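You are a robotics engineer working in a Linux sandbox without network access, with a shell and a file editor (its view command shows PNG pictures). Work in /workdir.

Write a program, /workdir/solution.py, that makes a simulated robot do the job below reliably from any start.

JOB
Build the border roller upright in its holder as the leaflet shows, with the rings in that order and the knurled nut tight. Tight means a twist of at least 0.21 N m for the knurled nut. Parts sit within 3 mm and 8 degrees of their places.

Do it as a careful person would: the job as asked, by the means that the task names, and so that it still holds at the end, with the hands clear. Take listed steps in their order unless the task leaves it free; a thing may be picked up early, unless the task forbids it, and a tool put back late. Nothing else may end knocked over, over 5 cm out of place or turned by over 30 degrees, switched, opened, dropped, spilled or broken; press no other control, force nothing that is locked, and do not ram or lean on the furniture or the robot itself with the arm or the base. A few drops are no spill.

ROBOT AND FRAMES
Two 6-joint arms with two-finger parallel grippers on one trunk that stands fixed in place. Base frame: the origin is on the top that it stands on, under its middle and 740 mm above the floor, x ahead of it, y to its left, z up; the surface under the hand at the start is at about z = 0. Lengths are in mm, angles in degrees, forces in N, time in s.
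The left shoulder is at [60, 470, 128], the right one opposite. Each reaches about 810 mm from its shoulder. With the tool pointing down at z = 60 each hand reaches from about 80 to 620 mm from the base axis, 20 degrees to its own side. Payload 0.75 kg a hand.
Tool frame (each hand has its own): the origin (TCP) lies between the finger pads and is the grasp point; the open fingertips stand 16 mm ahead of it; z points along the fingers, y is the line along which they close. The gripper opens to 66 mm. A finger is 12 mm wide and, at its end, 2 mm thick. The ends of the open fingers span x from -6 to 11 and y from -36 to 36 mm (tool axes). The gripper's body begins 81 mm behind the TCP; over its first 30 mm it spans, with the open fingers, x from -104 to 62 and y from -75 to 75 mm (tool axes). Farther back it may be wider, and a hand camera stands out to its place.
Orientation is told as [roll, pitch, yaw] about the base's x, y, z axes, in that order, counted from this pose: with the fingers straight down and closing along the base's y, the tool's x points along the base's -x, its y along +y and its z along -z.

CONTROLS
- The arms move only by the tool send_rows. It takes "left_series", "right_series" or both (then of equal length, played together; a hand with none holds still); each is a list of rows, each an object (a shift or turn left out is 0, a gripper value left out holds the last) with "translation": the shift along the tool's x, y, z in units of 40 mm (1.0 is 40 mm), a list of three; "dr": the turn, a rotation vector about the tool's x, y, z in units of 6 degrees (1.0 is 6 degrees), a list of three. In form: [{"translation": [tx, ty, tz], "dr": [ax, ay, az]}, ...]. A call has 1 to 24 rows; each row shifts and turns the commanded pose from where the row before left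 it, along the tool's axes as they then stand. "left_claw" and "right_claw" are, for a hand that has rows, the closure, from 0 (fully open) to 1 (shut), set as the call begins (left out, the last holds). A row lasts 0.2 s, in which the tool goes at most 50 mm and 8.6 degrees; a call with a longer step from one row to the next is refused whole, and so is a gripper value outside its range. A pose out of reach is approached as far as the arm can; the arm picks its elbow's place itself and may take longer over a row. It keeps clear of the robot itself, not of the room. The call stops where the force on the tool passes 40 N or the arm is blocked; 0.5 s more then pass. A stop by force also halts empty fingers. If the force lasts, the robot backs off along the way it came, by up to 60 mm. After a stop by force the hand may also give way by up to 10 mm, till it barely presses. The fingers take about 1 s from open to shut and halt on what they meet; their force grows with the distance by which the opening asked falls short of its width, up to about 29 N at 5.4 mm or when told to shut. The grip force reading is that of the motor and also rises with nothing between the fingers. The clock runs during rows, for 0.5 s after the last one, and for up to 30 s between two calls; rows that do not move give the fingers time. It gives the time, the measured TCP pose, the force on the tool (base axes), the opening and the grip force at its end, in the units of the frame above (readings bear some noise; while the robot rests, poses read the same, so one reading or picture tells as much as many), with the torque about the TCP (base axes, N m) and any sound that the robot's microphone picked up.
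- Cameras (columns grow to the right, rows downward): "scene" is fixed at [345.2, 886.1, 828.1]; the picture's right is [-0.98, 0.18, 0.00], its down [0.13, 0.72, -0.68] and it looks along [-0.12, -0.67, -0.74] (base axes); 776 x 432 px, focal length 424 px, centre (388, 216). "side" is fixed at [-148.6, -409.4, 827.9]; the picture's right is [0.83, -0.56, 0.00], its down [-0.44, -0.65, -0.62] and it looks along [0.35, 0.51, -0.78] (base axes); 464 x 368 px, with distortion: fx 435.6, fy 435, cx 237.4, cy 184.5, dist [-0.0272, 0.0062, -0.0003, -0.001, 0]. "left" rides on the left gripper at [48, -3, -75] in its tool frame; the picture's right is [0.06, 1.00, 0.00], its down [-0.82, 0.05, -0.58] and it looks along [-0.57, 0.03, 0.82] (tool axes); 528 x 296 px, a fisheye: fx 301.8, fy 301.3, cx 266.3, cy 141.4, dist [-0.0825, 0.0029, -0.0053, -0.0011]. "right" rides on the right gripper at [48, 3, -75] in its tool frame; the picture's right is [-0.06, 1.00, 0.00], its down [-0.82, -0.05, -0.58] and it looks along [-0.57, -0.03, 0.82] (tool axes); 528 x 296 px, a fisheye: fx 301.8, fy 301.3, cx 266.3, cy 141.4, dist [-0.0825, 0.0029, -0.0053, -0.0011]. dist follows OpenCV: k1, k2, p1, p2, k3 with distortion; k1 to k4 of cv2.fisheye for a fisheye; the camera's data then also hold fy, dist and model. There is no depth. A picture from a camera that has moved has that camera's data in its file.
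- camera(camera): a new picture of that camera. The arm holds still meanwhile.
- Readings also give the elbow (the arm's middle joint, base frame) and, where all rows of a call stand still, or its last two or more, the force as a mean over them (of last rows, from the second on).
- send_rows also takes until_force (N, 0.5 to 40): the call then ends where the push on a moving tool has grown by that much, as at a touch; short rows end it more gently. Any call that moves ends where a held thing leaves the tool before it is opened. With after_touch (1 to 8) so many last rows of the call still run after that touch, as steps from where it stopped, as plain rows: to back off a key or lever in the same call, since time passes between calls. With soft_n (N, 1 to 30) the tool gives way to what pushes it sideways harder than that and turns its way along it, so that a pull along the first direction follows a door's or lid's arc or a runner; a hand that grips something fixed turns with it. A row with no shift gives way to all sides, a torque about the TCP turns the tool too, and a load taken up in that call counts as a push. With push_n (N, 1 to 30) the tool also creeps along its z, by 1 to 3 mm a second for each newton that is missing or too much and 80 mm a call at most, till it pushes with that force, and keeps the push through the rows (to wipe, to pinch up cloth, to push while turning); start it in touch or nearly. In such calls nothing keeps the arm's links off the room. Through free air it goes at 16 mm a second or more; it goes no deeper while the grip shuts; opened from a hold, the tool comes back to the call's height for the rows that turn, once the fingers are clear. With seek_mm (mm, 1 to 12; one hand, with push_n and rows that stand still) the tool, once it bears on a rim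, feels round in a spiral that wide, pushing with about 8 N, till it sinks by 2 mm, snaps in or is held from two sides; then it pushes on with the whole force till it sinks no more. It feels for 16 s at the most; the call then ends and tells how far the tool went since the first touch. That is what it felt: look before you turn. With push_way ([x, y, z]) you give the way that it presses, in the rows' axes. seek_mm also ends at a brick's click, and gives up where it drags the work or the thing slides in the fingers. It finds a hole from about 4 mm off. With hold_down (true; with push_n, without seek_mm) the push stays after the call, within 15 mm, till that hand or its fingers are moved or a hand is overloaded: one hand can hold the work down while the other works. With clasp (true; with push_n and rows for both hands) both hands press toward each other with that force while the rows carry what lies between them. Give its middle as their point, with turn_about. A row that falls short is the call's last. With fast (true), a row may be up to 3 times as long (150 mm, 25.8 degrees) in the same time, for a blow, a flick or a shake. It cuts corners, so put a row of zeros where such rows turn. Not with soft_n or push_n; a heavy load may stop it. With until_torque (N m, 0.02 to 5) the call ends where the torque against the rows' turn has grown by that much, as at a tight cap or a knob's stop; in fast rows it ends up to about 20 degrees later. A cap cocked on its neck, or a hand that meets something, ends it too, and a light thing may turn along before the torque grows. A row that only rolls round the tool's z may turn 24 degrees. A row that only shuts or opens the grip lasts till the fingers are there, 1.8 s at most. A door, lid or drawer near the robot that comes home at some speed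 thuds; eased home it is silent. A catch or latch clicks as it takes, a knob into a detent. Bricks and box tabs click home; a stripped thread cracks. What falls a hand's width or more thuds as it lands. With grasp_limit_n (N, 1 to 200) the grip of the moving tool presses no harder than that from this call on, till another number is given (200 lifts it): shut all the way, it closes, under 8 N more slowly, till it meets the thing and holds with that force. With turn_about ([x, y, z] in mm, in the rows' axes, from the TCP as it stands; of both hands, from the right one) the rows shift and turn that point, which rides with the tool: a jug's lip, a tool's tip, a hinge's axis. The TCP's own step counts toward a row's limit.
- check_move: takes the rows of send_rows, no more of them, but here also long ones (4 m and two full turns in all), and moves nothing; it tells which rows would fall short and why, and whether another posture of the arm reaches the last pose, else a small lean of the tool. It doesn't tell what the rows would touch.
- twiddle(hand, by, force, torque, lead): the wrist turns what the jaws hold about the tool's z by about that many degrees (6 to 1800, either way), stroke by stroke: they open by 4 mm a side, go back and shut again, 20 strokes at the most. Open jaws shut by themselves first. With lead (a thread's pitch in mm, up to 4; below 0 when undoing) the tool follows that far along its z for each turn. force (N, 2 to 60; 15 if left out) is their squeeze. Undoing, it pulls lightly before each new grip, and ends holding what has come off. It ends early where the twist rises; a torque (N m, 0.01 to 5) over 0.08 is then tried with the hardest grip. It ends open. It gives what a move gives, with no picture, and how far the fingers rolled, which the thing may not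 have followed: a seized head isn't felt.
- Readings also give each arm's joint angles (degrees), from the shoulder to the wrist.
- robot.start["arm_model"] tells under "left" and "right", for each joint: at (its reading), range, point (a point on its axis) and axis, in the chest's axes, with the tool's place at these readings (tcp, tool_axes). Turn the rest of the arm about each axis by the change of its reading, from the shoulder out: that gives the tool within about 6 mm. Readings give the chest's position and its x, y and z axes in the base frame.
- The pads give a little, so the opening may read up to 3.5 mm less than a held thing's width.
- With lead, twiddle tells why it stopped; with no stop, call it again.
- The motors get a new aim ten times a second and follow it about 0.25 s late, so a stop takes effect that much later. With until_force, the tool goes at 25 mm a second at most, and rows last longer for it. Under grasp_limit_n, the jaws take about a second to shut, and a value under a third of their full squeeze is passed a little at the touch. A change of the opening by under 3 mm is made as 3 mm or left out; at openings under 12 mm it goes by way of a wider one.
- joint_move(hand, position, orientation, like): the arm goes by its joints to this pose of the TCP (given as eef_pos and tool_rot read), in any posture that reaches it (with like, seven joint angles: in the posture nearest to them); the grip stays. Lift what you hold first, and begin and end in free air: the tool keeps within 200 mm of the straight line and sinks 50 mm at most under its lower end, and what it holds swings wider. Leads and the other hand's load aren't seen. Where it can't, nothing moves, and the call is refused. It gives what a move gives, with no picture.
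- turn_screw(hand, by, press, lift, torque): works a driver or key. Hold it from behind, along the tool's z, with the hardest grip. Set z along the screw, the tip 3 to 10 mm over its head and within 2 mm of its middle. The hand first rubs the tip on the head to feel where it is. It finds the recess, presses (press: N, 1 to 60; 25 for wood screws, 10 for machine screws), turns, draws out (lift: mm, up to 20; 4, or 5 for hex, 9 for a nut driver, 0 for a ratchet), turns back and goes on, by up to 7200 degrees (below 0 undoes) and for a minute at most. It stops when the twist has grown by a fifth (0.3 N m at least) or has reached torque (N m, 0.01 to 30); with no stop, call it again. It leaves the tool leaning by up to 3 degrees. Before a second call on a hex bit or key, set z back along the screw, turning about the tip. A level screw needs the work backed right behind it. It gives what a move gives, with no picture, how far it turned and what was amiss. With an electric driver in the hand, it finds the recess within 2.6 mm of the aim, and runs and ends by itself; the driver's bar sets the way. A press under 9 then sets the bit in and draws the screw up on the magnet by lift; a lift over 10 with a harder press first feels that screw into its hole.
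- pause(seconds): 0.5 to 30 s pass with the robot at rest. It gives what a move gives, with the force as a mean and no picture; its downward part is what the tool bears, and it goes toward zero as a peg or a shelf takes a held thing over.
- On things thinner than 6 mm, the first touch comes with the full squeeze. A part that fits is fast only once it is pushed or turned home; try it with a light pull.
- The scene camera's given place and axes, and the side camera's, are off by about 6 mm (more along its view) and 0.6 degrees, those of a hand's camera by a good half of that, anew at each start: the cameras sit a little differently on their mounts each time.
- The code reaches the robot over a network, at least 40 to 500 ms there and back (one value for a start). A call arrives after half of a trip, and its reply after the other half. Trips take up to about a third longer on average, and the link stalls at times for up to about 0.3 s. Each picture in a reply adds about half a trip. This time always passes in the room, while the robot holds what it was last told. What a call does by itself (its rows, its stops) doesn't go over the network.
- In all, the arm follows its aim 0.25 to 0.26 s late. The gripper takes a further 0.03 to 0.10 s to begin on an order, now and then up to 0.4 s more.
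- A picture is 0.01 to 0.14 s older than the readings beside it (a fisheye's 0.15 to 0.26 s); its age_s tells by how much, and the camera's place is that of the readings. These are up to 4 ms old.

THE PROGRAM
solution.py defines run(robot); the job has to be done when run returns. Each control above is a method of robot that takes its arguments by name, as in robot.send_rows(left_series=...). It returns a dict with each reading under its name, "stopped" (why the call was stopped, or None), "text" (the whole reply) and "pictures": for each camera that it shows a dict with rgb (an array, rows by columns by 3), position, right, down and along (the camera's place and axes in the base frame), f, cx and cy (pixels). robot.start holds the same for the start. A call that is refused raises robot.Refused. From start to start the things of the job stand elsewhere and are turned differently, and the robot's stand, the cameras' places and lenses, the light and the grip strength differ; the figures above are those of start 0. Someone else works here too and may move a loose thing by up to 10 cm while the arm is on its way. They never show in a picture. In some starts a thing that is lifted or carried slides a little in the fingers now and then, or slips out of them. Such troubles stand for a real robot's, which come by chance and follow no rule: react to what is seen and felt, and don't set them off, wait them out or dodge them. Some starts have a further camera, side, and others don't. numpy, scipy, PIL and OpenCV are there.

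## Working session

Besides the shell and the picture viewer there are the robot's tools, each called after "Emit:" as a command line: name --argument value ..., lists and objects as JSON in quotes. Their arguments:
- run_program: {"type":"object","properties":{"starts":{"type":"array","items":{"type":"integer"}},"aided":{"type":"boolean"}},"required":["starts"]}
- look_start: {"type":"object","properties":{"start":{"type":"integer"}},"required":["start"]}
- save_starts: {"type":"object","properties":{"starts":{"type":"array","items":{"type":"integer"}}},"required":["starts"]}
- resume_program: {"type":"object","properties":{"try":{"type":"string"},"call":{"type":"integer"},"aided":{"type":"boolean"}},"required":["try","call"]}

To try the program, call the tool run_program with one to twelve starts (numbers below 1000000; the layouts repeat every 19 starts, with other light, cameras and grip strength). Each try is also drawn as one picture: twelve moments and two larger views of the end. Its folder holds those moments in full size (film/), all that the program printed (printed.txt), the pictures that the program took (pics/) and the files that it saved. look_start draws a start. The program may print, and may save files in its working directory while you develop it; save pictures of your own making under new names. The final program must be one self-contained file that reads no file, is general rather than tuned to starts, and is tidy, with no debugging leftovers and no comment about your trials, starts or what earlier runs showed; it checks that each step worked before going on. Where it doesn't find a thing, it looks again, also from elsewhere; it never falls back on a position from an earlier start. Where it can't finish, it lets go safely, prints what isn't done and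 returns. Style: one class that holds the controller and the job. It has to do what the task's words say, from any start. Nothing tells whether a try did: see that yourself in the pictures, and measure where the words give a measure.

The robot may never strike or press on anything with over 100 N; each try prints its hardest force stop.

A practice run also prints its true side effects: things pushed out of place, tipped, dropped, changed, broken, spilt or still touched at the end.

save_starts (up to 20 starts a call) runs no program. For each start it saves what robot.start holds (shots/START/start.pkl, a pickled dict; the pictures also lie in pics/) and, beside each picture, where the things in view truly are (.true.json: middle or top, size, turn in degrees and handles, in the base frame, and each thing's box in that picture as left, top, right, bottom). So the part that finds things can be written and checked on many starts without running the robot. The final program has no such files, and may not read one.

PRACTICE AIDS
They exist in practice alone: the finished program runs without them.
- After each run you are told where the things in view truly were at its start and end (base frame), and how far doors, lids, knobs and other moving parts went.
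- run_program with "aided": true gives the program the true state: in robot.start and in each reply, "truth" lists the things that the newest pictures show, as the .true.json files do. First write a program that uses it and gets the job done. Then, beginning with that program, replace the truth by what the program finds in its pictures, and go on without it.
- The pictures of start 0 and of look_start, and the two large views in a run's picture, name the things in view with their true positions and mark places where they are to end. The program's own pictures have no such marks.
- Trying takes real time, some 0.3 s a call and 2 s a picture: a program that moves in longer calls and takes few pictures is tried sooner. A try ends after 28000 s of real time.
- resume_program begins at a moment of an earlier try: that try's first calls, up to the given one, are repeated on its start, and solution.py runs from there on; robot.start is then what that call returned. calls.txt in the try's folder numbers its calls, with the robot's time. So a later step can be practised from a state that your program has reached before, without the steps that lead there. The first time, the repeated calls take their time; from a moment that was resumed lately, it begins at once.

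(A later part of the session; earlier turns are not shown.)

```bash
cd /workdir; sed -n 560,1130p solution.py
```

```text
    part.axes = part.axes @ turn(2, np.angle(moment, deg=True) / 4)
    return abs(moment)


def in_sight(place, views, most=6):
    """The nearest pictures in which a place is not hidden by the fingers."""
    showing = [view for view in views if sample(view.clear, project(view, place[None, None]))[0, 0] > 0.99]
    return sorted(showing, key=lambda view: norm(eye(view)[0] - place))[:most]


def spot_parts(views, area, floor=0.0):
    """The rings, spacers, end discs and the nut that lie flat on the table or a higher floor, the surest first."""
    step = 2.0
    found = []
    for height, kinds in ((11, ("end disc", "spacer", "nut")), (16, ("blue ring",))):
        grid = plane(area, floor + height, step)
        field = edge_field(views, grid)[0]
        for kind in kinds:
            score = match_outline(field, *circle(SIZES[kind][0], 0, 120)[:2], step)
            for cell in peaks(score, 0.25, 11, 14):
                part = new_part(kind, grid[cell] - height * UP, np.eye(3))
                showing = in_sight(part.place, views)
                names = [name for name in names_for(face_colour(part, showing)) if SIZES[name] == SIZES[kind]]
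                if names:
                    part = new_part(names[0], part.place, part.axes)
                    part.score = snap(part, showing, FLAT, (4, 2.5)) + score[cell]
                    holed = kind == "nut" or read_hole(part, showing) > 0.022
                    if part.score > (1.15 if holed else 1.55):
                        found.append(part)
    found.sort(key=lambda part: -part.score)
    return [part for i, part in enumerate(found) if all(norm(part.place - other.place) > 28 for other in found[:i])]


def fit_leaning(part, views):
    """The part lying as it was found, or leaning on something if the pictures bear that out far better."""
    showing = in_sight(part.place, views)
    fits = [(support(part, showing) + 0.15, part)]
    if fits[0][0] < 1 and len(showing) > 2:
        for axes in turn(2, np.arange(0, 360, 60)) @ turn(1, 22):
            leaning = new_part(part.name, part.place + 10 * UP - part.height * (axes[:, 2] - UP), axes)
            fits.append((snap(leaning, showing, LEANING, (6, 4, 2.5)), leaning))
    return max(fits, key=lambda fit: fit[0] if fit[0] > 0.8 else 0)[1]


def spot_on_edge(views, area, taken):
    """The parts that stand on their edges, clear of the things in `taken`, with their top faces toward the robot."""
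    step = 2.0
    grid = plane(area, 20, step)
    images, seen = (np.array(column) for column in zip(*(from_above(view, grid) for view in views)))
    filled = (~seen | (norm(images - 1) > 0.3)).all(0) & (seen.sum(0) > 2) & (distance_to(taken, grid - 7 * UP) > 6)
    count, labels = cv2.connectedComponents(filled.astype(np.uint8))
    found = []
    for blob in (labels == label for label in range(1, count)):
        if 150 < blob.sum() * step ** 2 < 3000:
            middle, fits = grid[blob].mean(0) * [1, 1, 0], []
            showing = in_sight(middle + 20 * UP, views)
            for name, yaw in product(names_for(np.median(images[seen & blob], axis=0)), range(-90, 90, 15)):
                part = new_part(name, middle, turn(2, heading(-middle) + yaw) @ turn(1, 90))
                part.place = middle + part.width / 2 * UP - part.height / 2 * part.axes[:, 2]
                fits.append((snap(part, showing, ON_EDGE), part))
            score, part = max(fits, key=lambda fit: fit[0], default=(0, None))
            if part and score > (0.7 if part.name == "nut" else 0.79):
                read_hole(part, showing)
                found.append(part)
    return found


def fit_spindle(place, axes, views, freedom):
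    """The spindle fitted from a rough pose, in whichever turn about its length suits the pictures best."""
    tries = [new_spindle(place, axes @ turn(2, roll)) for roll in (0, 22, 45, 68)]
    for spindle in tries:
        spindle.score = snap(spindle, views, freedom, (5, 3, 2))
    return max(tries, key=lambda spindle: spindle.score)


def standing_spindles(views, area, taken):
    """Fits of a spindle that stands on the bare table, clear of the things in `taken`, found by its collar."""
    step = 2.0
    grid = plane(area, COLLAR_HIGH - 1, step)
    field, colours, weights = edge_field(views, grid)
    apart = distance_to(taken, grid * [1, 1, 0])
    halo = np.abs(norm(plane(around(np.zeros(2), 50), 0, step)) - 35) < 12
    strange = correlate((weights > 0) & (apart > 12) & ~like_table(colours), halo / halo.sum())
    score = match_outline(field, *circle(COLLAR - 0.5, 0, 80)[:2], step) * (apart > 4) * (strange < 0.15)
    return [fit_spindle(grid[cell] * [1, 1, 0], np.eye(3), in_sight(grid[cell] + 50 * UP, views), UPRIGHT)
            for cell in peaks(score, 0.15, 11, 4)]


def lying_spindles(views, area, taken):
    """Fits of a spindle that lies on the table or across something low, found by the two edges of its bar."""
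    step, yaws = 2.0, turn(2, np.arange(0, 180, 3))
    points, tangents, _ = (part[np.r_[50:100, 150:200]] for part in rectangle(50, BAR, 0, 50, 1))
    found = []
    for height in (14, 22, 32):
        grid = plane(area, height, step)
        field = edge_field(views, grid)[0]
        clear = distance_to(taken, grid) > 2
        scores = np.array([match_outline(field, points @ axes.T, tangents @ axes.T, step) for axes in yaws]) * clear
        for cell, way in product(peaks(scores.max(0), 0.3, 41, 3), (90, -90)):
            axes = yaws[scores[:, cell[0], cell[1]].argmax()] @ turn(1, way)
            showing = in_sight(grid[cell], views, 8)
            spindle = new_spindle(grid[cell] - BAR * UP - 80 * axes[:, 2], axes)
            snap(spindle, showing, (10, 10, 0, 10, 10, 10), (4, 2.5))
            slid = [new_spindle(spindle.place + slide * spindle.axes[:, 2], spindle.axes)
                    for slide in range(-40, 41, 4)]
            spindle = max(slid, key=lambda spindle: support(spindle, showing))
            spindle.score = snap(spindle, showing, ANY_WAY, (4, 2.5))
            found.append(spindle)
    return found


def spot_spindle(views, area, taken):
    """A list of the spindle where the pictures show it best, or an empty one."""
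    def believable(spindle):
        axis = spindle.place + spindle.balls[:, :3] @ spindle.axes.T
        return spindle.score > 0.62 and min(distance_to(taken, axis).min(), axis[:, 2].min()) > 3.5

    found = list(filter(believable, standing_spindles(views, area, taken)))
    if all(spindle.score < 0.75 for spindle in found):
        found += filter(believable, lying_spindles(views, area, taken))
    return sorted(found, key=lambda spindle: spindle.score)[-1:]


def best_match(field, grid, outline, yaws, weight=None):
    """The score, place and axes at which a level outline suits an edge field best."""
    best = (-1.0, None, None)
    for axes in turn(2, np.array(yaws)):
        score = match_outline(field, outline[0] @ axes.T, outline[1] @ axes.T, grid[1, 0, 0] - grid[0, 0, 0])
        score = score * weight(axes) if weight else score
        if score.max() > best[0]:
            best = (score.max(), grid[np.unravel_index(score.argmax(), score.shape)] * [1, 1, 0], axes)
    return best


def spot_leaflet(views):
    """The leaflet's slanted stand, found by its lower edge with the pale paper behind it; None if it does not show."""
    step = 4.0
    grid = plane(WORK_AREA, 3, step)
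    field, colours, _ = edge_field(views, grid)
    paper = np.clip((colours.min(-1) - 1.05) * 8, 0, 1)
    local = plane(around(np.zeros(2), 250), 0, step)

    def paper_behind(axes):
        depth, run = np.moveaxis((local @ axes)[..., :2], -1, 0)
        band = (depth > 0) & (depth < 24) & (np.abs(run) < LEAFLET_HALF)
        return correlate(paper, band / band.sum())

    edge = np.outer(np.linspace(-LEAFLET_HALF, LEAFLET_HALF, 200), [0, 1, 0]), np.tile([0.0, 1.0, 0.0], (200, 1))
    score, place, axes = best_match(field, grid, edge, np.arange(-45, 45, 1.5), paper_behind)
    if score < 0.12:
        return None
    slanted = axes @ turn(1, LEAFLET_SLANT)
    return SimpleNamespace(place=place, axes=slanted, solids=[
        slab(place + slanted @ [60, 0, 150], slanted, np.array([64, LEAFLET_HALF + 6, 156])),
        slab(place + axes @ [120, 0, 20], axes, np.array([90, LEAFLET_HALF + 6, 20]))])


def spot_clutter(views, known):
    """The wooden block, and whatever else that is large and pale or coloured, taken as tall as a bottle."""
    step = 3.0
    grid = plane(WORK_AREA, BLOCK_TOP, step)
    field, colours, _ = edge_field(views, grid)
    wooden = colours[..., 0] > 1.3 * colours[..., 2]
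    share = correlate(wooden, np.full((17, 17), 1 / 289))
    score, place, axes = best_match(field, grid, rectangle(BLOCK, BLOCK, 0, 30), range(0, 90, 5), lambda _: share)
    solids = [slab(place, axes, np.array([BLOCK + 1, BLOCK + 1, BLOCK_TOP - 2]))] if score > 0.25 else []
    apart = np.min([solid(grid * [1, 1, 0]) for solid in solids + [s for thing in known for s in thing.solids]], axis=0)
    level = colours.mean(-1)
    coloured = (np.ptp(colours, axis=-1) > 0.2 * level) & (colours.max(-1) > 0.5)
    strange = (coloured | (level > 1.27)) & (apart > 25)
    for operation, size in ((cv2.MORPH_OPEN, 2), (cv2.MORPH_CLOSE, 13), (cv2.MORPH_OPEN, 9)):
        strange = cv2.morphologyEx(strange.astype(np.uint8), operation, np.ones((size, size)))
    _, labels, boxes, _ = cv2.connectedComponentsWithStats(strange)
    large = (labels > 0) & (boxes[:, 2:4].max(1) * step > 78)[labels]
    large[:-14] |= (large & coloured)[14:]  # a bottle's coloured shoulder shows behind its foot
    gap = cv2.distanceTransform((~large).astype(np.uint8), cv2.DIST_L2, 5) * step - 12

    def distance(points):
        cells = np.clip(np.round((points[..., :2] - WORK_AREA[0]) / step).astype(int), 0, np.array(gap.shape) - 1)
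        return np.hypot(np.clip(gap[cells[..., 0], cells[..., 1]], 0, 999), np.maximum(points[..., 2] - BOTTLE_TOP, 0))

    return SimpleNamespace(solids=solids + [distance])


class RollerBuilder:
    """The controller of both arms and the job."""

    def __init__(self, robot):
        self.robot = robot
        self.arms = [self.describe_arm(name, side) for name, side in (("left", -1), ("right", 1))]
        self.now = None
        self.take_readings(robot.start)
        for arm in self.arms:
            arm.aim = arm.read
        self.holder = self.spindle = None
        self.fixtures = []
        self.loose = []
        self.stack = []
        self.last_seen = {}

    def describe_arm(self, name, side):
        """An arm's state: `aim` is its command, and `fit` its calibration (see `camera_pose`)."""
        start = self.robot.start
        picture = start["pictures"][name]
        axes = Rotation.from_euler("xyz", start[name + "_tool_rot"], degrees=True).as_matrix() @ DOWN
        return SimpleNamespace(
            name=name, side=side, shoulder=np.add(start["chest position"], start["arm_model"][name]["point"][1]),
            lens={key: picture[key] for key in ("f", "fy", "cx", "cy", "dist")},
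            mount=axes.T @ np.stack([picture["right"], picture["down"], picture["along"]], 1),
            fit=np.zeros(15), aim=None, rising=np.zeros(6, int), extra_lag=np.zeros((2, 6)),
            read=None, opening=FULL_OPENING, held=None, grip=None, sight=None)

    # ---------------------------------------------------------------- moving

    def take_readings(self, reply):
        self.now = reply
        for arm in self.arms:
            axes = Rotation.from_euler("xyz", reply[arm.name + "_tool_rot"], degrees=True).as_matrix() @ DOWN
            arm.read = inverse(arm.side, reply[arm.name + "_eef_pos"] - arm.shoulder, axes)
            arm.opening = reply[arm.name + "_opening"]
        return reply

    def send(self, arm, rows, claw=None, **options):
        if claw is not None:
            options[arm.name + "_claw"] = float(np.clip(claw, 0, 1))
        return self.take_readings(self.robot.send_rows(**{arm.name + "_series": rows}, **options))

    @staticmethod
    def joints(arm):
        """The arm's calibrated joint angles."""
        return arm.read + arm.fit[:6]

    def pose(self, arm, joints=None):
        """The true TCP and tool axes, now or at the given calibrated joint angles."""
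        tcp, axes, _ = forward(arm.side, self.joints(arm) if joints is None else joints)
        return tcp + arm.shoulder + arm.fit[6:9], axes

    @staticmethod
    def solve(arm, tcp, axes):
        return inverse(arm.side, tcp - arm.shoulder - arm.fit[6:9], axes)

    @staticmethod
    def lag(arm, read):
        return (typical_lag(read) + arm.extra_lag)[arm.rising, np.arange(6)]

    def synchronise(self, arm):
        """Gives the arm an absolute command where it stands, so that its command is known again."""
        aim = arm.read - typical_lag(arm.read).mean(0)
        tcp, axes, _ = forward(arm.side, aim)
        try:
            self.take_readings(self.robot.joint_move(
                hand=arm.name, position=(tcp + arm.shoulder).tolist(), like=np.insert(aim, 2, 0).tolist(),
                orientation=Rotation.from_matrix(axes @ DOWN).as_euler("xyz", degrees=True).tolist()))
        except self.robot.Refused:
            return
        arm.aim, arm.extra_lag = aim, np.zeros((2, 6))

    def follow(self, arm, path, free=True, **options):
        """Runs through calibrated joint angles, leading each joint by its friction; tells why it stopped, if so.

        What a joint is off by after a move through `free` air corrects the lead that it gets from then on.
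        """
        began = last = arm.read
        aims = []
        for read in path - arm.fit[:6]:
            moving = np.abs(read - last) > 0.02
            arm.rising = np.where(moving, read > last, arm.rising).astype(int)
            last = np.where(moving, read, last)
            if not aims and len(path) > 1:
                aims.append(began - self.lag(arm, began))
            aims.append(read - self.lag(arm, read))
        stopped = self.command(arm, *forward(arm.side, np.array(aims))[:2], **options)
        if free and not stopped:
            miss = np.clip(arm.read - last, -0.8, 0.8) * (last != began)
            gain = np.where(np.arange(2)[:, None] == arm.rising, 0.65, 0.45)
            arm.extra_lag = np.clip(arm.extra_lag + gain * miss, -2, 2)
        return stopped

    def command(self, arm, tcps, axes, **options):
        """Takes the arm's command through poses that are given from its shoulder; tells why it stopped, if so."""
        poses = [forward(arm.side, arm.aim)[:2], *zip(tcps, axes)]
        rows = [row for a, b in zip(poses, poses[1:]) for row in rows_between(*a, *b)]
        for first in range(0, len(rows), 24):
            stopped = self.send(arm, rows[first:first + 24], **options)["stopped"]
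            if stopped:
                arm.aim = arm.read
                return stopped
        arm.aim = inverse(arm.side, *poses[-1])
        return None

    def line(self, arm, tcp, axes, step=12.0, **options):
< truncated lines 292-313 >
        return self.command(arm, tcp + steps + about - turns @ about, turns @ axes, **options)

    def roll(self, arm, angle):
        """Turns the wrist alone, the way that tightens a nut."""
        aims = arm.aim + np.outer([0.5, 1], [0, 0, 0, 0, 0, arm.side * angle])
        return self.command(arm, *forward(arm.side, aims)[:2])

    def lower(self, arm, tcp, axes, press=8.0, step=5.0):
        """Brings the tool down to a pose, pressing on by up to `press` mm; gives the height that it stays above it."""
        stopped = self.line(arm, tcp, axes, step, free=False)
        while (short := self.pose(arm)[0][2] - tcp[2]) > 1 and press > 0 and not stopped:
            stopped = self.shift(arm, -min(short, press, 6) * UP[None])
            press -= np.clip(short, 4, 6)
        return short

    def creep(self, arm, tcp, free):
        """Lowers the tool to a point, or to a light touch on the way; gives the height that it stays above the point.

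        Only the elbow and wrist move, in short steps, since the shoulder's friction would throw the tool off its line.
        Down to `free` above the point nothing can be touched, so the push there is the elbow's own friction.
        """
        friction = 5.0
        for _ in range(int(self.pose(arm)[0][2] - tcp[2]) + 6):
            miss = tcp - self.pose(arm)[0]
            effects = self.pose(arm, self.joints(arm) + np.eye(6)[2:5])[0] - self.pose(arm)[0]
            push = unit(effects[2] - effects[0]) @ self.now[arm.name + "_ft_force"]
            if -miss[2] > free:
                friction = max(friction, push)
            if miss[2] > 0 or push > friction + 2.5:
                break
            change = np.r_[0, 0, np.linalg.solve(effects.T, np.r_[0.4 * miss[:2], -1.2]), 0]
            change[np.abs(change) < 0.06] = 0
            lag = self.lag(arm, arm.read)
            arm.rising = np.where(change != 0, change > 0, arm.rising).astype(int)
            if self.command(arm, *forward(arm.side, [arm.aim + change + lag - self.lag(arm, arm.read)])[:2]):
                break
        return self.pose(arm)[0][2] - tcp[2]

    def set_opening(self, arm, width, **options):
        return self.send(arm, [{}], claw=1 - width / FULL_OPENING, **options)

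    # ---------------------------------------------------------------- keeping clear

    def balls(self, arm, joints, opening=None):
        """Middles and radii of balls that fill the hand and forearm: as they are now, or empty with this opening."""
        finger = FINGER_BALLS + [0, (opening or arm.opening) / 2, 0, 0]
        local = np.vstack([finger, finger * [1, -1, 1, 1], BODY_BALLS])
        if arm.held and not opening:
            load = arm.held.balls
            local = np.vstack([local, np.c_[(load[:, :3] - arm.grip[0]) @ arm.grip[1], load[:, 3]]])
        tcp, axes, elbow = forward(arm.side, joints)
        wrist = tcp - HAND * axes[..., 2]
        link = wrist[..., None, :] + np.linspace(0, 1, 6)[:, None] * (elbow - wrist)[..., None, :]
        middles = np.concatenate([tcp[..., None, :] + local[:, :3] @ np.swapaxes(axes, -1, -2), link], -2)
        return middles + arm.shoulder + arm.fit[6:9], np.r_[local[:, 3], np.full(6, 52.0)]

    def other(self, arm):
        return self.arms[arm is self.arms[0]]

    def obstacles(self, spare=()):
        """Distance functions of the robot's stand and of the things on the table, but for those in `spare`."""
        out = [post(np.array([-5.0, 0.0]), 55, 1000)]
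        for arm in self.arms:
            out += [post(arm.shoulder, 113, 40), post(arm.shoulder, 82, 170)]
        things = without(self.fixtures + self.stack + self.loose, *spare)
        return out + [solid for thing in things for solid in thing.solids]

    def clearance(self, arm, joints, opening=None, spare=(), floor=0.0, parked=False):
        """The least distance to the room and the other arm, as it stands or `parked`; below zero out of reach."""
        out = np.full(len(joints), -100.0)
        usable = within_limits(joints - arm.fit[:6])
        middles, radii = self.balls(arm, joints[usable], opening)
        other = self.other(arm)
        tcp, axes, elbow = forward(other.side, PARKED if parked else self.joints(other))
        hand, wrist, elbow = other.shoulder + [tcp - 110 * axes[:, 2], tcp - HAND * axes[:, 2], elbow]
        distance = middles[..., 2] - np.where(radii < 10, floor, max(floor, 0))  # only fingertips and loads may touch
        links = [rod(hand, wrist, 130), rod(wrist, elbow, 60), rod(elbow, other.shoulder, 60)]
        for solid in self.obstacles(spare) + links:
            distance = np.minimum(distance, solid(middles))
        out[usable] = (distance - radii).min(-1)
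        return out

    def raised(self, arm, joints, height):
        """The posture with the TCP lifted to a height, and drawn in as far as that needs."""
        tcp, axes, _ = forward(arm.side, joints)
        wrist = tcp - HAND * axes[:, 2] + max(height - tcp[2] - arm.shoulder[2], 0) * UP
        wrist[:2] *= min(1, np.sqrt(max(590 ** 2 - wrist[2] ** 2, 1)) / norm(wrist[:2]))
        return np.clip(inverse(arm.side, wrist + HAND * axes[:, 2], axes), JOINT_LOW + 5, JOINT_HIGH - 5)

    def strides(self, arm, start, goal, step):
        tcps, axes, _ = forward(arm.side, np.linspace(start, goal, 9))
        twist = norm(to_vector(np.swapaxes(axes[:-1], 1, 2) @ axes[1:])).sum()
        share = eased(max(norm(np.diff(tcps, axis=0)).sum(), 5.5 * twist), step)
        return start + share[:, None] * (goal - start)

    def route(self, arm, goal):
        """Corners of a clear way through the joints to a posture, or None."""
        start = np.clip(self.joints(arm), JOINT_LOW + arm.fit[:6] + 0.01, JOINT_HIGH + arm.fit[:6] - 0.01)
        ends = np.array([start, goal])
        slack = np.minimum(self.clearance(arm, ends) - 2, 25)
        if slack[1] < -6:
            return None
        tcps = self.pose(arm, ends)[0]
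        ways = [[]] + [[self.raised(arm, start, low), self.raised(arm, goal, high)]
                       for low, high in sorted(product((110, 170, 240, 310, 380), repeat=2), key=sum)]
        ways += [[way[0], PARKED + (way[0] + way[1]) / 2 * [swing, 0, 0, 0, 0, 1], way[1]]
                 for swing, way in product((1, 0.6), ways[1:])]
        best, least = None, np.inf
        for way in ways:
            corners = [start] + way + [goal]
            path = np.vstack([self.strides(arm, a, b, 14) for a, b in zip(corners, corners[1:])])
            apart = norm(self.pose(arm, path)[0][:, None] - tcps)
            room = self.clearance(arm, path)
            short = (np.minimum((slack + 0.15 * apart).min(1), 25) - room).max()
            if short <= 0:
                return corners
            if short < least and (room > np.minimum((slack + 0.03 * apart).min(1), 10) - 2).all():
                best, least = corners, short
        return best

    def travel(self, arm, goal, step=40.0):
        """Goes to a posture by a clear way; tells whether it got there."""
        for _ in range(2):
            corners = self.route(arm, goal)
            if corners is None:
                return False
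            stopped = self.follow(arm, np.vstack([self.strides(arm, a, b, step) for a, b in zip(corners, corners[1:])
                                                  if b is goal or np.abs(b - a).max() > 0.1]))
            if not stopped and np.abs(self.joints(arm) - goal).max() < 2.5:
                return True
            self.synchronise(arm)
            if arm.held and not self.holds(arm):
                break
        return False

    def park(self, arm):
        if np.abs(self.joints(arm) - PARKED).max() > 6:
            self.travel(arm, PARKED)

    # ---------------------------------------------------------------- looking

    def photograph(self, arm):
        """A picture from a hand at rest, with the posture that it was taken in."""
        self.send(arm, [{}])
        picture = self.robot.camera(camera=arm.name)["pictures"][arm.name]
        return SimpleNamespace(arm=arm, read=arm.read, opening=arm.opening, rgb=picture["rgb"])

    def learn_sight(self, arm, views):
        """Learns which pixels the open fingers hide, the table's colour and the camera's grain."""
        pictures = np.array([cv2.blur(view.rgb, (3, 3)) for view in views], np.float32)
        brightest = np.sort(pictures.max(-1), axis=0)[-2]
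        hidden = cv2.morphologyEx((brightest < 0.55 * np.percentile(brightest, 80)).astype(np.uint8),
                                  cv2.MORPH_OPEN, np.ones((3, 3)))
        clear = (cv2.dilate(hidden, np.ones((9, 9))) == 0).astype(np.float32)
        clear[:2] = clear[-2:] = clear[:, :2] = clear[:, -2:] = 0
        grid = plane(np.array([[80, -420], [420, 420]]), 0, 8)
        colours = []
        for view, picture in zip(views, pictures):
            pixels = project(view, grid)
            colours.append(sample(picture, pixels)[sample(clear, pixels) > 0.99])
        arm.sight = SimpleNamespace(clear=clear, table=np.median(np.vstack(colours), axis=0))

    def develop(self, view):
        """Adds the colours as shares of the table's, the mask of the free pixels and the least telling contrast."""
        arm = view.arm
        image = cv2.GaussianBlur(view.rgb.astype(np.float32), (0, 0), 0.7) / arm.sight.table.astype(np.float32)
        view.clear = arm.sight.clear
        if view.opening < FULL_OPENING - 3:
            rays = pixel_rays(arm.lens, np.indices(image.shape[1::-1]).T.astype(float))
            rays = rays @ (arm.mount @ from_vector(arm.fit[12:])).T
            lens = LENS_PLACE * [1, arm.side, 1] + arm.mount @ arm.fit[9:12]
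            view.clear = view.clear.copy()
            for ball, side in product(FINGER_BALLS + [0, view.opening / 2, 0, 0], (-1, 1)):
                offset = ball[:3] * [1, side, 1] - lens
                view.clear[rays @ offset > np.sqrt(offset @ offset - ball[3] ** 2)] = 0
        bare = like_table(image) & (view.clear > 0)
        if bare.mean() > 0.05:
            image /= np.median(image[bare], axis=0)
        ripple = norm(image[:, 2:] - image[:, :-2])[view.clear[:, 1:-1] > 0]
        view.image, view.grain = image, max(0.03, 2.5 * np.percentile(ripple, 35))
        return view

    def look(self, arm):
        return self.develop(self.photograph(arm))

    def viewpoints(self, arm, target, distances, pitches, rolls=(0,), floor=20.0):
        """Clear postures in which the hand camera has the target between the open fingers, the nearest first."""
        yaw, pitch, roll, distance = np.array(list(product(range(0, 360, 15), pitches, rolls, distances)), float).T
        axes = turn(2, yaw) @ turn(1, pitch) @ turn(0, roll) @ DOWN
        gaze = arm.mount @ pixel_rays(arm.lens, np.array([arm.lens["cx"], 115]))
        options = self.solve(arm, target - apply(axes, LENS_PLACE * [1, arm.side, 1] + distance[:, None] * gaze), axes)
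        options = options[(self.clearance(arm, options, FULL_OPENING, floor=floor, parked=True) > 30)
                          & (cramp(options - arm.fit[:6]) < 0.45)]
        return options[np.argsort(norm((options - self.joints(arm)) * JOINT_WEIGHTS))]

    def tour(self, arm, postures):
        """Pictures from those of the postures that the arm gets to."""
        self.park(self.other(arm))
        return [self.photograph(arm) for joints in postures if self.travel(arm, joints)]

    def look_round(self, arm, options, count):
        """Pictures from the first of the postures and from those that differ most from it and from each other."""
        chosen = list(options[:1])
        while len(chosen) < min(count, len(options)):
            chosen.append(options[np.argmax(norm((options[:, None] - chosen) * JOINT_WEIGHTS).min(1))])
        return [self.develop(view) for view in self.tour(arm, sorted(chosen, key=lambda joints: joints[5]))]

    def find_holder(self, views):
        """Sets the holder where most pictures show it; tells whether any did."""
        spots = [spot for spot in (spot_holder(view, WORK_AREA, range(-90, 90, 12)) for view in views) if spot[0] > 0.3]
        if not spots:
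            return False
        scores, places, yaws = (np.array(column) for column in zip(*spots))
        near = norm(places[:, None] - places) < 60
        weights = scores * near[np.argmax(near @ scores ** 2)]
        yaw = np.angle(weights @ np.exp(2j * np.radians(yaws)), deg=True) / 2
        self.holder = new_holder(weights @ places / weights.sum(), turn(2, yaw))
        return True

    def calibrate(self, views):
        """Fits both arms' errors and the holder's pose to all pictures of the holder; tells whether that worked."""
        holder = self.holder
        corners = np.array(list(product((-40, 40), (-50, 50), (6,))), float)
        marks = []
        for view in views:
            yaws = heading(holder.axes[:, 0]) + np.arange(-12, 13, 3)
            score, place, yaw = spot_holder(view, around(holder.place, 150), yaws)
            if score > 0.3:
                pixels = project(view, corners @ turn(2, yaw).T + place)
                marks.append(SimpleNamespace(view=view, thing=holder, points=np.repeat(corners, 2, 0),
                                             pixels=np.repeat(pixels, 2, 0), across=np.tile(np.eye(2), (4, 1))))
        views = [mark.view for mark in marks]
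        adjust(marks, [holder], CALIBRATING, 3.0, self.arms)
        for reach in (6, 4, 2.5, 2):
            adjust([find_edges(view, holder, reach) for view in views], [holder], CALIBRATING, reach / 4, self.arms)
        return all(sum(support(holder, [view]) > 0.6 for view in views if view.arm is arm) >= 5 for arm in self.arms)

    def refine(self, views):
        """Improves the calibration with close pictures of the holder, and gives those pictures."""
        holder = self.holder
        views = [view for view in views if norm(eye(view)[0] - holder.place) < 450]
        close = [view for arm in self.arms for view in self.look_round(
            arm, self.viewpoints(arm, holder.place + 15 * UP, (140, 170, 200), (-15, 0, 15, 30, 45), (-20, 0, 20)), 4)]
        for reach in (6, 4):
            marks = [find_edges(view, holder, reach) for view in views + close]
            adjust(marks, [holder], CALIBRATING, reach / 4, self.arms)
        return close

    def level(self, views):
        """Fits the calibration to the holder and the loose parts together, which levels it all over the table."""
        parts = [thing for thing in self.loose if thing.name != "spindle"]
        pairs = [(view, self.holder) for view in views]
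        pairs += [(view, part) for part in parts for view in in_sight(part.place, views, 5)]
        for reach in (4, 2.5):
            marks = [find_edges(view, thing, reach) for view, thing in pairs if norm(eye(view)[0] - thing.place) < 430]
            adjust([mark for mark in marks if len(mark.points) > 0.45 * mark.total], [self.holder] + parts, CALIBRATING,
                   reach / 4, self.arms)
```

```bash
cd /workdir; sed -n 1130,1655p solution.py
```

```text
    def survey(self):
        """Calibrates the arms on the holder and maps the table."""
        unknown = SimpleNamespace(solids=[slab(np.zeros(3), np.eye(3), np.array([900, 900, UNKNOWN_TOP]))])
        self.fixtures = [unknown]
        for arm in self.arms:
            self.synchronise(arm)
        views = []
        for arm in self.arms:
            taken = self.tour(arm, SURVEY)
            self.learn_sight(arm, taken)
            views += [self.develop(view) for view in taken]
        for swing in (8, -8):
            if not self.find_holder(views):
                postures = SURVEY + [swing, 0, 0, 0, 0, 0]
                views += [self.develop(view) for arm in self.arms for view in self.tour(arm, postures)]
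        if not self.holder:
            raise RuntimeError("the holder was not found")
        unknown.solids.append(slab(self.holder.place + [380, 0, 0], np.eye(3), np.array([150, 900, 275])))
        for count in (6, 9):
            for arm in self.arms[::-1]:
                views += self.look_round(arm, self.viewpoints(
                    arm, self.holder.place, (270, 310, 360), (-10, 5, 20, 35, 50, 65), (-25, 0, 25)), count)
            if self.calibrate(views):
                break
        else:
            raise RuntimeError("the arms could not be calibrated on the holder")
        self.loose = spot_parts(views, WORK_AREA)
        leaflet = spot_leaflet(views) or SimpleNamespace(solids=unknown.solids[1:])
        sure = [part for part in self.loose if part.score > 1.4]
        self.fixtures = [self.holder, leaflet, spot_clutter(views, sure + [self.holder, leaflet])]
        self.loose = [part for part in self.loose if self.stands_free(part)]
        self.loose += spot_spindle(views, WORK_AREA, self.loose + self.fixtures)
        if self.find("spindle", []):
            self.level(views + self.refine(views))

    def stands_free(self, part):
        """Whether a part that was seen rests on something and is clear of all else, but for a spindle across it."""
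        inside, beneath = part.place + np.outer([5, -6], part.axes[:, 2])
        lowest = part.place[2] - part.width / 2 * norm(part.axes[:2, 2])
        return (all(solid(inside) > 0 for solid in self.obstacles([part] + self.known("spindle")))
                and (abs(lowest) < 6 or distance_to(self.fixtures, beneath) < 0))

    def known(self, name):
        return [thing for thing in self.loose if thing.name == name]

    def search(self, place):
        """Looks at the table round a place from above all that may stand there, and brings the map up to date."""
        arm = self.arms[int(place[1] < 0)]
        options = self.viewpoints(arm, place * [1, 1, 0], (290, 340), (0, 15, 30, 45), floor=UNKNOWN_TOP - 15)
        views = self.look_round(arm, options, 4)
        if not views:
            return
        area = around(place, 190)
        self.loose = [thing for thing in self.loose if np.abs(thing.place - place)[:2].max() > 160
                      or len(in_sight(thing.place, views)) < 2 or support(thing, in_sight(thing.place, views)) > SEEN]
        for floor in (0, PLATE_TOP, BLOCK_TOP):
            parts = [fit_leaning(part, views) for part in spot_parts(views, area, floor) if self.stands_free(part)]
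            self.loose += [part for part in parts if self.stands_free(part)]
        for part in spot_on_edge(views, area, self.loose + self.fixtures + self.stack):
            turned_over = new_part(part.name, part.place + part.height * part.axes[:, 2], part.axes @ turn(0, 180))
            self.loose.append(min(part, turned_over, key=lambda either: self.plan([either], []).cost))
        if not self.spindle:
            self.loose += spot_spindle(views, area, self.loose + self.fixtures)

    def find(self, name, shunned):
        """The loose things of a name, searched for from where one was seen last outward if need be.

        One at a place that `shunned` lists three times counts only when the whole table shows no other.
        """
        for place in sorted(SEARCH_PLACES, key=lambda place: norm(place - self.last_seen.get(name, self.holder.place))):
            things = [thing for thing in self.known(name) if sum(norm(thing.place - spot) < 10 for spot in shunned) < 3]
            if things:
                return things
            self.search(place)
        shunned.clear()
        return self.known(name)

    # ---------------------------------------------------------------- choosing grips

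    @staticmethod
    def grips(thing):
        """Ways to hold a thing: the TCP and tool axes in the thing's own axes, and what each way costs."""
        if thing.name == "spindle":
            ways = np.array(list(product(range(0, 360, 90), range(-120, 121, 10), (55, 80, 100))), float)
            yaw, pitch, height = ways[(ways[:, 2] > 55) | (np.abs(ways[:, 1]) > 65)].T  # else the tip meets the palm
            pointing_at_camera = (pitch > 15) & (pitch < 65)
            cost = np.abs(pitch) / 10 + np.abs(height - 80) / 20 + 8 * pointing_at_camera
        else:
            yaw, pitch = np.array(list(product(range(0, 360, 10), range(-60, 61, 10))), float).T
            height = (8.0 if "ring" in thing.name else 5.5) + np.abs(pitch) / 20
            cost = (pitch / 12) ** 2
        axes = turn(2, yaw) @ turn(1, pitch) @ DOWN
        pad = PAD * [thing.name != "nut", 1, 1]
        return height[:, None] * UP - axes @ pad, axes, cost

    @staticmethod
    def tool_pose(place, axes, grip):
        """Where the tool is when the thing that it holds with this grip has this pose."""
        return place + apply(axes, grip[0]), axes @ grip[1]

    def cost(self, arm, tcps, axes, opening, spare):
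        """How awkward tool poses are for an arm: infinite where it lacks the room or the reach."""
        joints = self.solve(arm, tcps, axes)
        room = self.clearance(arm, joints, opening, spare, floor=-12, parked=True)
        return np.where(room > 2, 6 * np.maximum(1 - room / 20, 0) ** 2 + 4 * cramp(joints - arm.fit[:6]), np.inf)

    @staticmethod
    def standoff(thing):
        """How far the open hand stays back along its fingers before it closes in on a thing."""
        return 95.0 if thing.name == "spindle" and lean(thing.axes[:, 2]) < 45 else 55.0

    @staticmethod
    def jaw_width(thing):
        return min(thing.width + 18, FULL_OPENING)

    def table_cost(self, arm, thing, grip, place, axes):
        """The cost of taking a thing up from a pose on the table, or of putting it down there."""
        tcps, tool = self.tool_pose(place, axes, grip)
        ways = [(tcps, self.jaw_width(thing)), (tcps - 25 * tool[..., 2], self.jaw_width(thing)),
                (tcps - self.standoff(thing) * tool[..., 2], FULL_OPENING), (tcps + 30 * UP, thing.width)]
        return np.max([self.cost(arm, tcp, tool, opening, [thing]) for tcp, opening in ways], axis=0)

    def stack_top(self):
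        return SEAT + COLLAR_HIGH + sum(part.height for part in self.stack)

    def rim(self):
        """Where the next thing meets the roller: the holder's mouth, or the spindle's tip once that stands."""
        return self.spindle.place + STUD_TOP * UP if self.spindle else self.holder.place + BOSS_TOP * UP

    @staticmethod
    def alike(thing, axes):
        """The turns of a thing about its own axis that come to the same as `axes`."""
        return axes @ turn(2, np.arange(0, 360, 30 if thing.name == "nut" else 90))

    def nut_lean(self, arm):
        """The least lean of the tool toward its shoulder that leaves the elbow well bent over the stud."""
        tcp = self.rim() + (HOVER + 18) * UP
        leans = from_vector(np.outer(np.arange(0, 3.1, 0.5), unit(np.cross(tcp - arm.shoulder, UP))))
        return leans[np.searchsorted(self.solve(arm, tcp, leans @ DOWN)[:-1, 2] - arm.fit[2], 31)]

    def goals(self, arm, thing):
        """The axes in which a thing may join the roller."""
        axes = (self.spindle or self.holder).axes
        return self.alike(thing, self.nut_lean(arm) @ axes if thing.name == "nut" else axes)

    def roller_cost(self, arm, thing, grip, axes):
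        """The cost of bringing a thing to the roller with these grips."""
        if thing.name == "spindle":
            tcps, tool = self.tool_pose(self.holder.place + SEAT * UP, axes, grip)
            ways = [tcps, tcps + 40 * UP, tcps - 95 * tool[..., 2]]
            return np.max([self.cost(arm, tcp, tool, FULL_OPENING, [thing]) for tcp in ways], axis=0)
        tcps, tool = self.tool_pose(self.rim(), axes, grip)
        low = max(self.stack_top() - SEAT - STUD_TOP, -70)
        costs = [self.cost(arm, tcps + rise * UP, tool, FULL_OPENING, [thing]) for rise in (HOVER, low)]
        if thing.name != "nut":
            return np.max(costs, axis=0)
        wound = arm.side * self.solve(arm, tcps, tool)[..., 5] + STROKE
        return np.where(lean(tool[..., 2]) < 7, np.max(costs, axis=0) + np.abs(wound - 15) / 30, np.inf)

    def onward_costs(self, arm, thing):
        """For each of a thing's grips, the least cost of bringing it to the roller with that."""
        tcps, tools, own = self.grips(thing)
        costs = [self.roller_cost(arm, thing, (tcps, tools), goal) for goal in self.goals(arm, thing)]
        return own + np.min(costs, axis=0)

    def free_poses(self, thing, axes):
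        """Poses on the bare table with room round a thing, and their costs; a spindle lying as in `axes` stays so."""
        lying = thing.name == "spindle" and lean(axes[:, 2]) > 45
        axes = axes if lying else turn(2, heading(axes[:, 0]))
        spots = plane(np.array([[110, -320], [431, 321]]), 0, 40).reshape(-1, 3)
        turns = turn(2, np.arange(0, 360, 60)) @ axes
        spots, turns = np.repeat(spots, len(turns), 0), np.tile(turns, (len(spots), 1, 1))
        balls = apply(turns[:, None], thing.balls[:, :3] - thing.height / 2 * UP)
        sag = lying * ((balls[0, :, 2] - thing.balls[:, 3]).min() + thing.height / 2 * axes[2, 2])
        places = spots - thing.height / 2 * turns[..., 2] * [1, 1, 0] - sag * UP
        room = np.min([solid((spots[:, None] + balls) * [1, 1, 0]) for solid in self.obstacles([thing])], axis=(0, 2))
        costs = np.maximum(70 - room, 0) / 15 + norm(spots - self.holder.place) / 300
        return places[room > 30], turns[room > 30], costs[room > 30]

    def relay_costs(self, arm, thing, costs, places, turns):
        """For poses on the table, the least cost of handling a thing there with one of its best grips, and which."""
        tcps, tools, _ = self.grips(thing)
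        best, totals = [], [np.full(len(places), np.inf)]
        for i in np.argsort(costs):
            if len(best) < 6 and np.isfinite(costs[i]) and all(norm(tools[i] - tools[j]).max() > 0.3 for j in best):
                total = costs[i] + self.table_cost(arm, thing, (tcps[i], tools[i]), places, turns)
                if np.isfinite(total).any():
                    best.append(i)
                    totals.append(total)
        return np.min(totals, axis=0), np.array([0] + best)[np.argmin(totals, axis=0)]

    def plan(self, things, failures):
        """The least costly way to get one of the things to the roller: straight there, or by a relay on the table.

        Grips like those of the ways that have failed cost extra.
        """
        ways, pickings = [], []
        onward = [self.onward_costs(arm, things[0]) for arm in self.arms]
        tcps, tools, _ = self.grips(things[0])
        for thing, (arm, rest) in product(things, zip(self.arms, onward)):
            picking = self.table_cost(arm, thing, (tcps, tools), thing.place, thing.axes)
            picking += sum(3.0 * (norm(thing.axes @ tools - way.tool).max(-1) < 0.65)
                           for way in failures if way.arm is arm)
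            pickings.append((thing, arm, picking))
            i = np.argmin(picking + rest)
            ways.append(SimpleNamespace(cost=picking[i] + rest[i], thing=thing, arm=arm, grip=(tcps[i], tools[i]),
                                        relay=None))
        for thing, arm, picking in pickings if min(way.cost for way in ways) > RELAY_COST + 4 else ():
            if np.isfinite(picking.min()):
                places, turns, awkward = self.free_poses(thing, thing.axes)
                picking = picking + (lean((thing.axes @ tools)[..., 2]) / 20) ** 2
                first, grips = self.relay_costs(arm, thing, picking, places, turns)
                second = np.min([self.relay_costs(taker, thing, rest, places, turns)[0]
                                 for taker, rest in zip(self.arms, onward)], axis=0)
                j = np.argmin(total := first + second + awkward + RELAY_COST)
                ways.append(SimpleNamespace(cost=total[j], thing=thing, arm=arm, grip=(tcps[grips[j]], tools[grips[j]]),
                                            relay=(places[j], turns[j])))
        return min(ways, key=lambda way: way.cost)

    # ---------------------------------------------------------------- handling

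    def note_grip(self, arm, thing):
        """Takes note that the thing, in the pose that it has now, rides with the hand."""
        tcp, axes = self.pose(arm)
        arm.held, arm.grip = thing, ((tcp - thing.place) @ thing.axes, thing.axes.T @ axes)

    def carried(self, arm):
        """The place and axes that the hand has taken its load to."""
        tcp, tool = self.pose(arm)
        axes = tool @ arm.grip[1].T
        return tcp - axes @ arm.grip[0], axes

    @staticmethod
    def holds(arm):
        return arm.held is not None and -7 < arm.opening - arm.held.width < 3

    def on_spindle(self, thing):
        return bool(self.spindle) and norm((thing.place - self.spindle.place)[:2]) < BAR

    def let_go(self, arm, width=FULL_OPENING):
        """Stops pressing, opens the fingers and gives what they held, in the pose that it was left in."""
        self.follow(arm, self.joints(arm)[None], free=False)
        thing = arm.held
        thing.place, thing.axes = self.carried(arm)
        self.last_seen[thing.name] = thing.place
        arm.held = None
        self.set_opening(arm, width)
        return thing

    def withdraw(self, arm, distance):
        """Draws the open hand back along its fingers, and opens it fully."""
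        tcp, axes = self.pose(arm)
        self.line(arm, tcp - distance * axes[:, 2], axes)
        self.set_opening(arm, FULL_OPENING)

    def confirm(self, thing, view):
        """Corrects a loose thing's pose by a close picture; tells whether it is still there."""
        if thing.name == "spindle":
            freedom = (3, 3, 0, 0, 0, 5) if lean(thing.axes[:, 2]) < 5 else (2, 2, 3, 1, 1, 2)
            return snap(thing, [view], freedom, (7, 4, 2.5)) > 0.55
        score = snap_near(thing, [view], FLAT, SLIDES_ON_TABLE)
        if score < 0.55 or thing.name not in names_for(face_colour(thing, [view])):
            return False
        if thing.name != "nut":
            read_hole(thing, [view])
        return True

    def pick(self, arm, thing, grip):
        """Takes a thing up from the table; tells whether the hand holds it."""
        self.park(self.other(arm))
        tcp, axes = self.tool_pose(thing.place, thing.axes, grip)
        standoff = self.standoff(thing)
        if not self.travel(arm, self.solve(arm, tcp - standoff * axes[:, 2], axes)):
            return False
        expected = self.last_seen[thing.name] = thing.place
        there = self.confirm(thing, self.look(arm))
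        if there and norm(thing.place - expected) > 6:
            return False
        if there:
            tcp, axes = self.tool_pose(thing.place, thing.axes, grip)
            self.set_opening(arm, self.jaw_width(thing))
            self.line(arm, tcp - 20 * axes[:, 2], axes)
            self.settle(arm, tcp - 20 * axes[:, 2], axes, 1.5)
            if self.lower(arm, tcp, axes, 5) < 3.5:
                self.set_opening(arm, 0, grasp_limit_n=RING_GRIP if "ring" in thing.name else 200)
                self.send(arm, [{}] * 3)
                self.note_grip(arm, thing)
                if self.holds(arm):
                    self.loose = without(self.loose, thing)
                    rise = SEAT + STUD_TOP + HOVER - thing.place[2] if self.on_spindle(thing) else 30
                    self.line(arm, tcp + rise * UP, axes, 8)
                    return self.measure_held(arm) > SEEN
                self.let_go(arm, self.jaw_width(thing))
            self.withdraw(arm, standoff)
        self.loose = without(self.loose, thing)
        self.search(expected)
        return False

    def measure_held(self, arm):
        """Measures how the load sits in the fingers; gives how well the picture bears that out, 0 if it is gone."""
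        view = self.look(arm)
        if not self.holds(arm):
            return 0.0
        thing = arm.held
        tcp, tool = self.pose(arm)
        place, axes = self.carried(arm)
        across = tool[:, 1]
        axis = unit(axes[:, 2] - across * (axes[:, 2] @ across))
        middle = place + thing.height / 2 * axes[:, 2]
        thing.place = middle - across * ((middle - tcp) @ across) - thing.height / 2 * axis
        thing.axes = np.stack([np.cross(across, axis), across, axis], 1)
        score = snap_near(thing, [view], IN_HAND, SLIDES_IN_HAND)
        if score > 0.6:
            if thing.name not in ("nut", "spindle"):
                read_hole(thing, [view])
            self.note_grip(arm, thing)
        if thing.name == "nut" and norm(place - self.rim()) < 20:
            self.locate_stud(view)
        return score

    def locate_stud(self, view):
        """Corrects the spindle's place by the top end disc, as the hand that brings the nut sees it."""
        seat = self.spindle.place * [1, 1, 0] + (self.stack_top() - self.stack[-1].height) * UP
        disc = new_part("end disc", seat, self.spindle.axes)
        score = snap(disc, [view], (3, 3, 0.5, 0, 0, 0), (8, 4, 2.5))
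        if score > 0.5 and norm((disc.place - self.holder.place)[:2]) < 5:
            self.spindle.place = np.r_[disc.place[:2], self.spindle.place[2]]

    def set_down(self, arm, place, axes):
        """Puts the load down on the table in a pose; tells whether it did."""
        turns = self.alike(arm.held, axes)
        costs = self.table_cost(arm, arm.held, arm.grip, place, turns)
        if not np.isfinite(costs.min()):
            return False
        axes = turns[costs.argmin()]
        tcp, tool = self.tool_pose(place, axes, arm.grip)
        if not self.travel(arm, self.solve(arm, tcp + 30 * UP, tool), 25):
            return False
        self.lower(arm, tcp - UP, tool, 4)
        if not self.holds(arm):
            return False
        thing = self.let_go(arm, self.jaw_width(arm.held))
        thing.place, thing.axes = place, axes
        self.loose.append(thing)
        self.withdraw(arm, self.standoff(thing))
        return True

    def empty_hand(self, arm):
        """Puts a load aside on the table, or looks where it fell if it has slipped out."""
        thing = arm.held
        if self.holds(arm):
            places, turns, costs = self.free_poses(thing, self.carried(arm)[1])
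            costs = costs + self.table_cost(arm, thing, arm.grip, places, turns)
            for i in np.argsort(costs)[:min(np.isfinite(costs).sum(), 30):10]:
                if self.holds(arm) and self.set_down(arm, places[i], turns[i]):
                    return
        if self.holds(arm):
            self.shift(arm, -self.carried(arm)[0][2] * UP[None], until_force=12)
        self.search(self.let_go(arm).place)

    # ---------------------------------------------------------------- building

    def best_goal(self, arm):
        """The axes in which to bring the load to the roller, best near how it is held now; None if none does."""
        goals = self.goals(arm, arm.held)
        apart = np.abs(self.solve(arm, *self.tool_pose(self.rim(), goals, arm.grip)) - self.joints(arm)).max(-1)
        costs = self.roller_cost(arm, arm.held, arm.grip, goals) + np.minimum(apart, 60) / 15 + apart / 200
        return goals[costs.argmin()] if np.isfinite(costs.min()) else None

    def over_rim(self, arm, goal, height=None):
        """The tool's pose with the load at a height over the roller's rim, or where it is lined up."""
        if height is None:
            height = HOVER if self.spindle else 2 * HOVER
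        return self.tool_pose(self.rim() + height * UP, goal, arm.grip)

    def hover(self, arm):
        """Lines the load up precisely over the roller's rim; gives its axes there, or None."""
        goal = self.best_goal(arm)
        if goal is None or not self.travel(arm, self.solve(arm, *self.over_rim(arm, goal)), 30):
            return None
        if self.measure_held(arm) < SEEN or (goal := self.best_goal(arm)) is None:
            return None
        tcp, axes = self.over_rim(arm, goal)
        if norm(to_vector(self.pose(arm)[1].T @ axes)) > 20:
            self.travel(arm, self.solve(arm, tcp, axes), 25)
        else:
            self.line(arm, tcp, axes, 6)
        self.settle(arm, tcp, axes, 0.9)
        return goal if self.holds(arm) else None

    def ease_in(self, arm, goal, depth):
        """Lowers the load to a depth under the rim, with a wriggle where it catches; tells whether it got there."""
        tcp, axes = self.over_rim(arm, goal, -depth)
        if self.lower(arm, tcp, axes, 4, 4) > 3.5 and self.holds(arm):
            share = np.sin(np.linspace(0, np.pi, 24))
            steps = turn(2, np.linspace(0, 900, 24))[..., 0] * 6 * share[:, None]
            self.shift(arm, steps, 9 * share * np.sin(np.arange(24) * 0.9), (self.rim() - tcp) * [1, 1, 0])
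        return self.holds(arm) and self.pose(arm)[0][2] - tcp[2] < 3.5

    def engage(self, arm, depths):
        """Lines the load up and eases it under the rim by each of the depths; gives its axes, or None."""
        for _ in range(4):
            goal = self.hover(arm)
            if goal is None or all(self.ease_in(arm, goal, depth) for depth in depths):
                return goal
            self.line(arm, *self.over_rim(arm, goal), 8, free=False)
        return None

    def start_nut(self, arm):
        """Feels for the stud so lightly that the nut does not tip; tells whether it is seen to sink onto it."""
        for x, y in ((0, 0), (-2, 0), (2, 0), (0, 2), (0, -2), (0, 0)):
            goal = self.hover(arm)
            if goal is None:
                return False
            tcp, axes = self.over_rim(arm, goal, -7)
            if self.creep(arm, tcp + axes @ [x, y, 0], 10) < 4.5 and self.measure_held(arm) > 0.6:
                miss = self.carried(arm)[0] - self.rim()
                if norm(miss[:2]) < 4 and miss[2] < -2:
                    return True
            self.line(arm, *self.over_rim(arm, goal), 8, free=False)
        return False

    def side_views(self, arm, target, count):
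        """Pictures that look at a place aslant, and so show how high things sit; the other arm helps out if need be."""
        for arm in (arm, self.other(arm)):
            options = self.viewpoints(arm, target, (170, 200, 230), (-25, -15, -5, 65, 75), (-20, 0, 20))
            if views := self.look_round(arm, options[:len(options) // 2 + 2], count):
                break
        return views

    def seat_spindle(self, arm):
        """Stands the spindle in the holder; tells whether it is seen to sit there."""
        seat = self.holder.place + SEAT * UP
        goal = self.engage(arm, [13])
        if goal is None:
            return False
        self.lower(arm, *self.tool_pose(seat - 3 * UP, goal, arm.grip), 6)
        spindle = self.let_go(arm)
        spindle.place, spindle.axes = seat, goal
        self.loose.append(spindle)
        self.withdraw(arm, 95)
        seen = new_spindle(seat, goal)
        score = snap(seen, self.side_views(arm, seat + 90 * UP, 2), (1, 1, 3, 1, 1, 1))
        if score > 0.5 and norm(seen.place - seat) < 3:
            self.loose, self.spindle = without(self.loose, spindle), spindle
            self.fixtures.append(spindle)
            return True
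        self.search(seat)
        return False

    def lowest_reach(self, arm, goal):
        """How low the hand can take its load down the spindle, which it then meets with its body."""
        heights = np.arange(self.stack_top(), SEAT + STUD_TOP)
        places = self.spindle.place * [1, 1, 0] + heights[:, None] * UP
        room = self.clearance(arm, self.solve(arm, *self.tool_pose(places, goal, arm.grip)), FULL_OPENING, self.stack)
        return heights[min(np.flatnonzero(np.r_[True, room < 4])[-1], len(heights) - 1)]

    def thread(self, arm):
        """Slides a ring, spacer or end disc onto the spindle; tells whether it sits on the stack."""
        goal = self.engage(arm, np.unique(np.minimum([9, 23, 33], self.rim()[2] - self.stack_top())))
        if goal is None:
            return not self.holds(arm) and self.check_stack(arm, self.let_go(arm), False)
        low = self.spindle.place * [1, 1, 0] + self.lowest_reach(arm, goal) * UP
        self.lower(arm, *self.tool_pose(low, goal, arm.grip), 12, 8)
        hand = self.over_rim(arm, goal)
        part = self.let_go(arm)
        self.line(arm, *hand, 15)
        return self.check_stack(arm, part, True)

    def height_over_stack(self, arm, part):
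        """Looks for a part along the spindle; gives the gap under it, or None if it does not show there."""
        seat = self.spindle.place * [1, 1, 0] + self.stack_top() * UP
        views = []
        for count, least in ((1, 0.7), (3, 0.55), (4, 0.5)):
            views += self.side_views(arm if count < 4 else self.other(arm), seat + part.height * UP, count)
            fits = [(0.0, seat)]
            for rise in np.arange(0, SEAT + STUD_TOP - seat[2] + 2, 5):
                part.place, part.axes = seat + rise * UP, self.spindle.axes
                score = snap(part, views, STACKED, (4, 2.5))
                if part.place[2] > seat[2] - 4.5 and part.name in names_for(face_colour(part, views)):
                    fits.append((score, part.place))
            score, part.place = max(fits, key=lambda fit: fit[0])
            if score > least and (count > 1 or abs(part.place[2] - seat[2]) < 3):
                return part.place[2] - seat[2]
        part.place = seat
        return None

    def check_stack(self, arm, part, threaded):
        """Adds a part that has left the hand to the stack if it sits there, or to the loose things if it hangs higher.

        One that was felt to be `threaded` sits there too if it shows neither on the spindle nor on the table.
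        """
        released, others = part.place, len(self.known(part.name))
        gap = self.height_over_stack(arm, part) if norm((released - self.spindle.place)[:2]) < 30 else None
        if gap is None:
            self.search(released)
            if not threaded or len(self.known(part.name)) > others:
                return False
        seated = gap is None or gap < 4
        (self.stack if seated else self.loose).append(part)
        return seated

    def twist(self, arm, readings=1):
        """The torque that the wrist bears against tightening, as a mean of some readings."""
        replies = [self.now] + [self.send(arm, [{}] * 2) for _ in range(readings - 1)]
        torque = np.mean([reply[arm.name + "_torque"] for reply in replies], axis=0)
        return -torque @ forward(arm.side, arm.read)[1][:, 2]

    def regrip(self, arm, wrist):
        """Opens, turns the wrist to an angle and grips the nut again, with the fingertips clear of the end disc."""
        leaning = self.nut_lean(arm)
        tcp = self.spindle.place * [1, 1, 0] + (self.stack_top() + 8.5) * UP + 12 * leaning[:, 2]
        for _ in range(4):
            self.set_opening(arm, FULL_OPENING)
            self.roll(arm, wrist - arm.side * arm.aim[5])
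            self.settle(arm, tcp, leaning @ turn(2, heading(self.pose(arm)[1][:, 1]) - 90) @ DOWN, 1.3, 2.5)
            self.set_opening(arm, 0, grasp_limit_n=200)
            if self.holds(arm) and abs(self.pose(arm)[0][2] - tcp[2]) < 2.7:
                break
        return self.holds(arm)

    def stroke(self, arm, idle, snug, goal):
        """Turns the nut by a stroke, slowly once it is `snug`, till it bears the twist `goal` or the pads slip.

        Gives the most twist that it bore, and whether they slipped; a hand that slipped on would drag the nut back.
```

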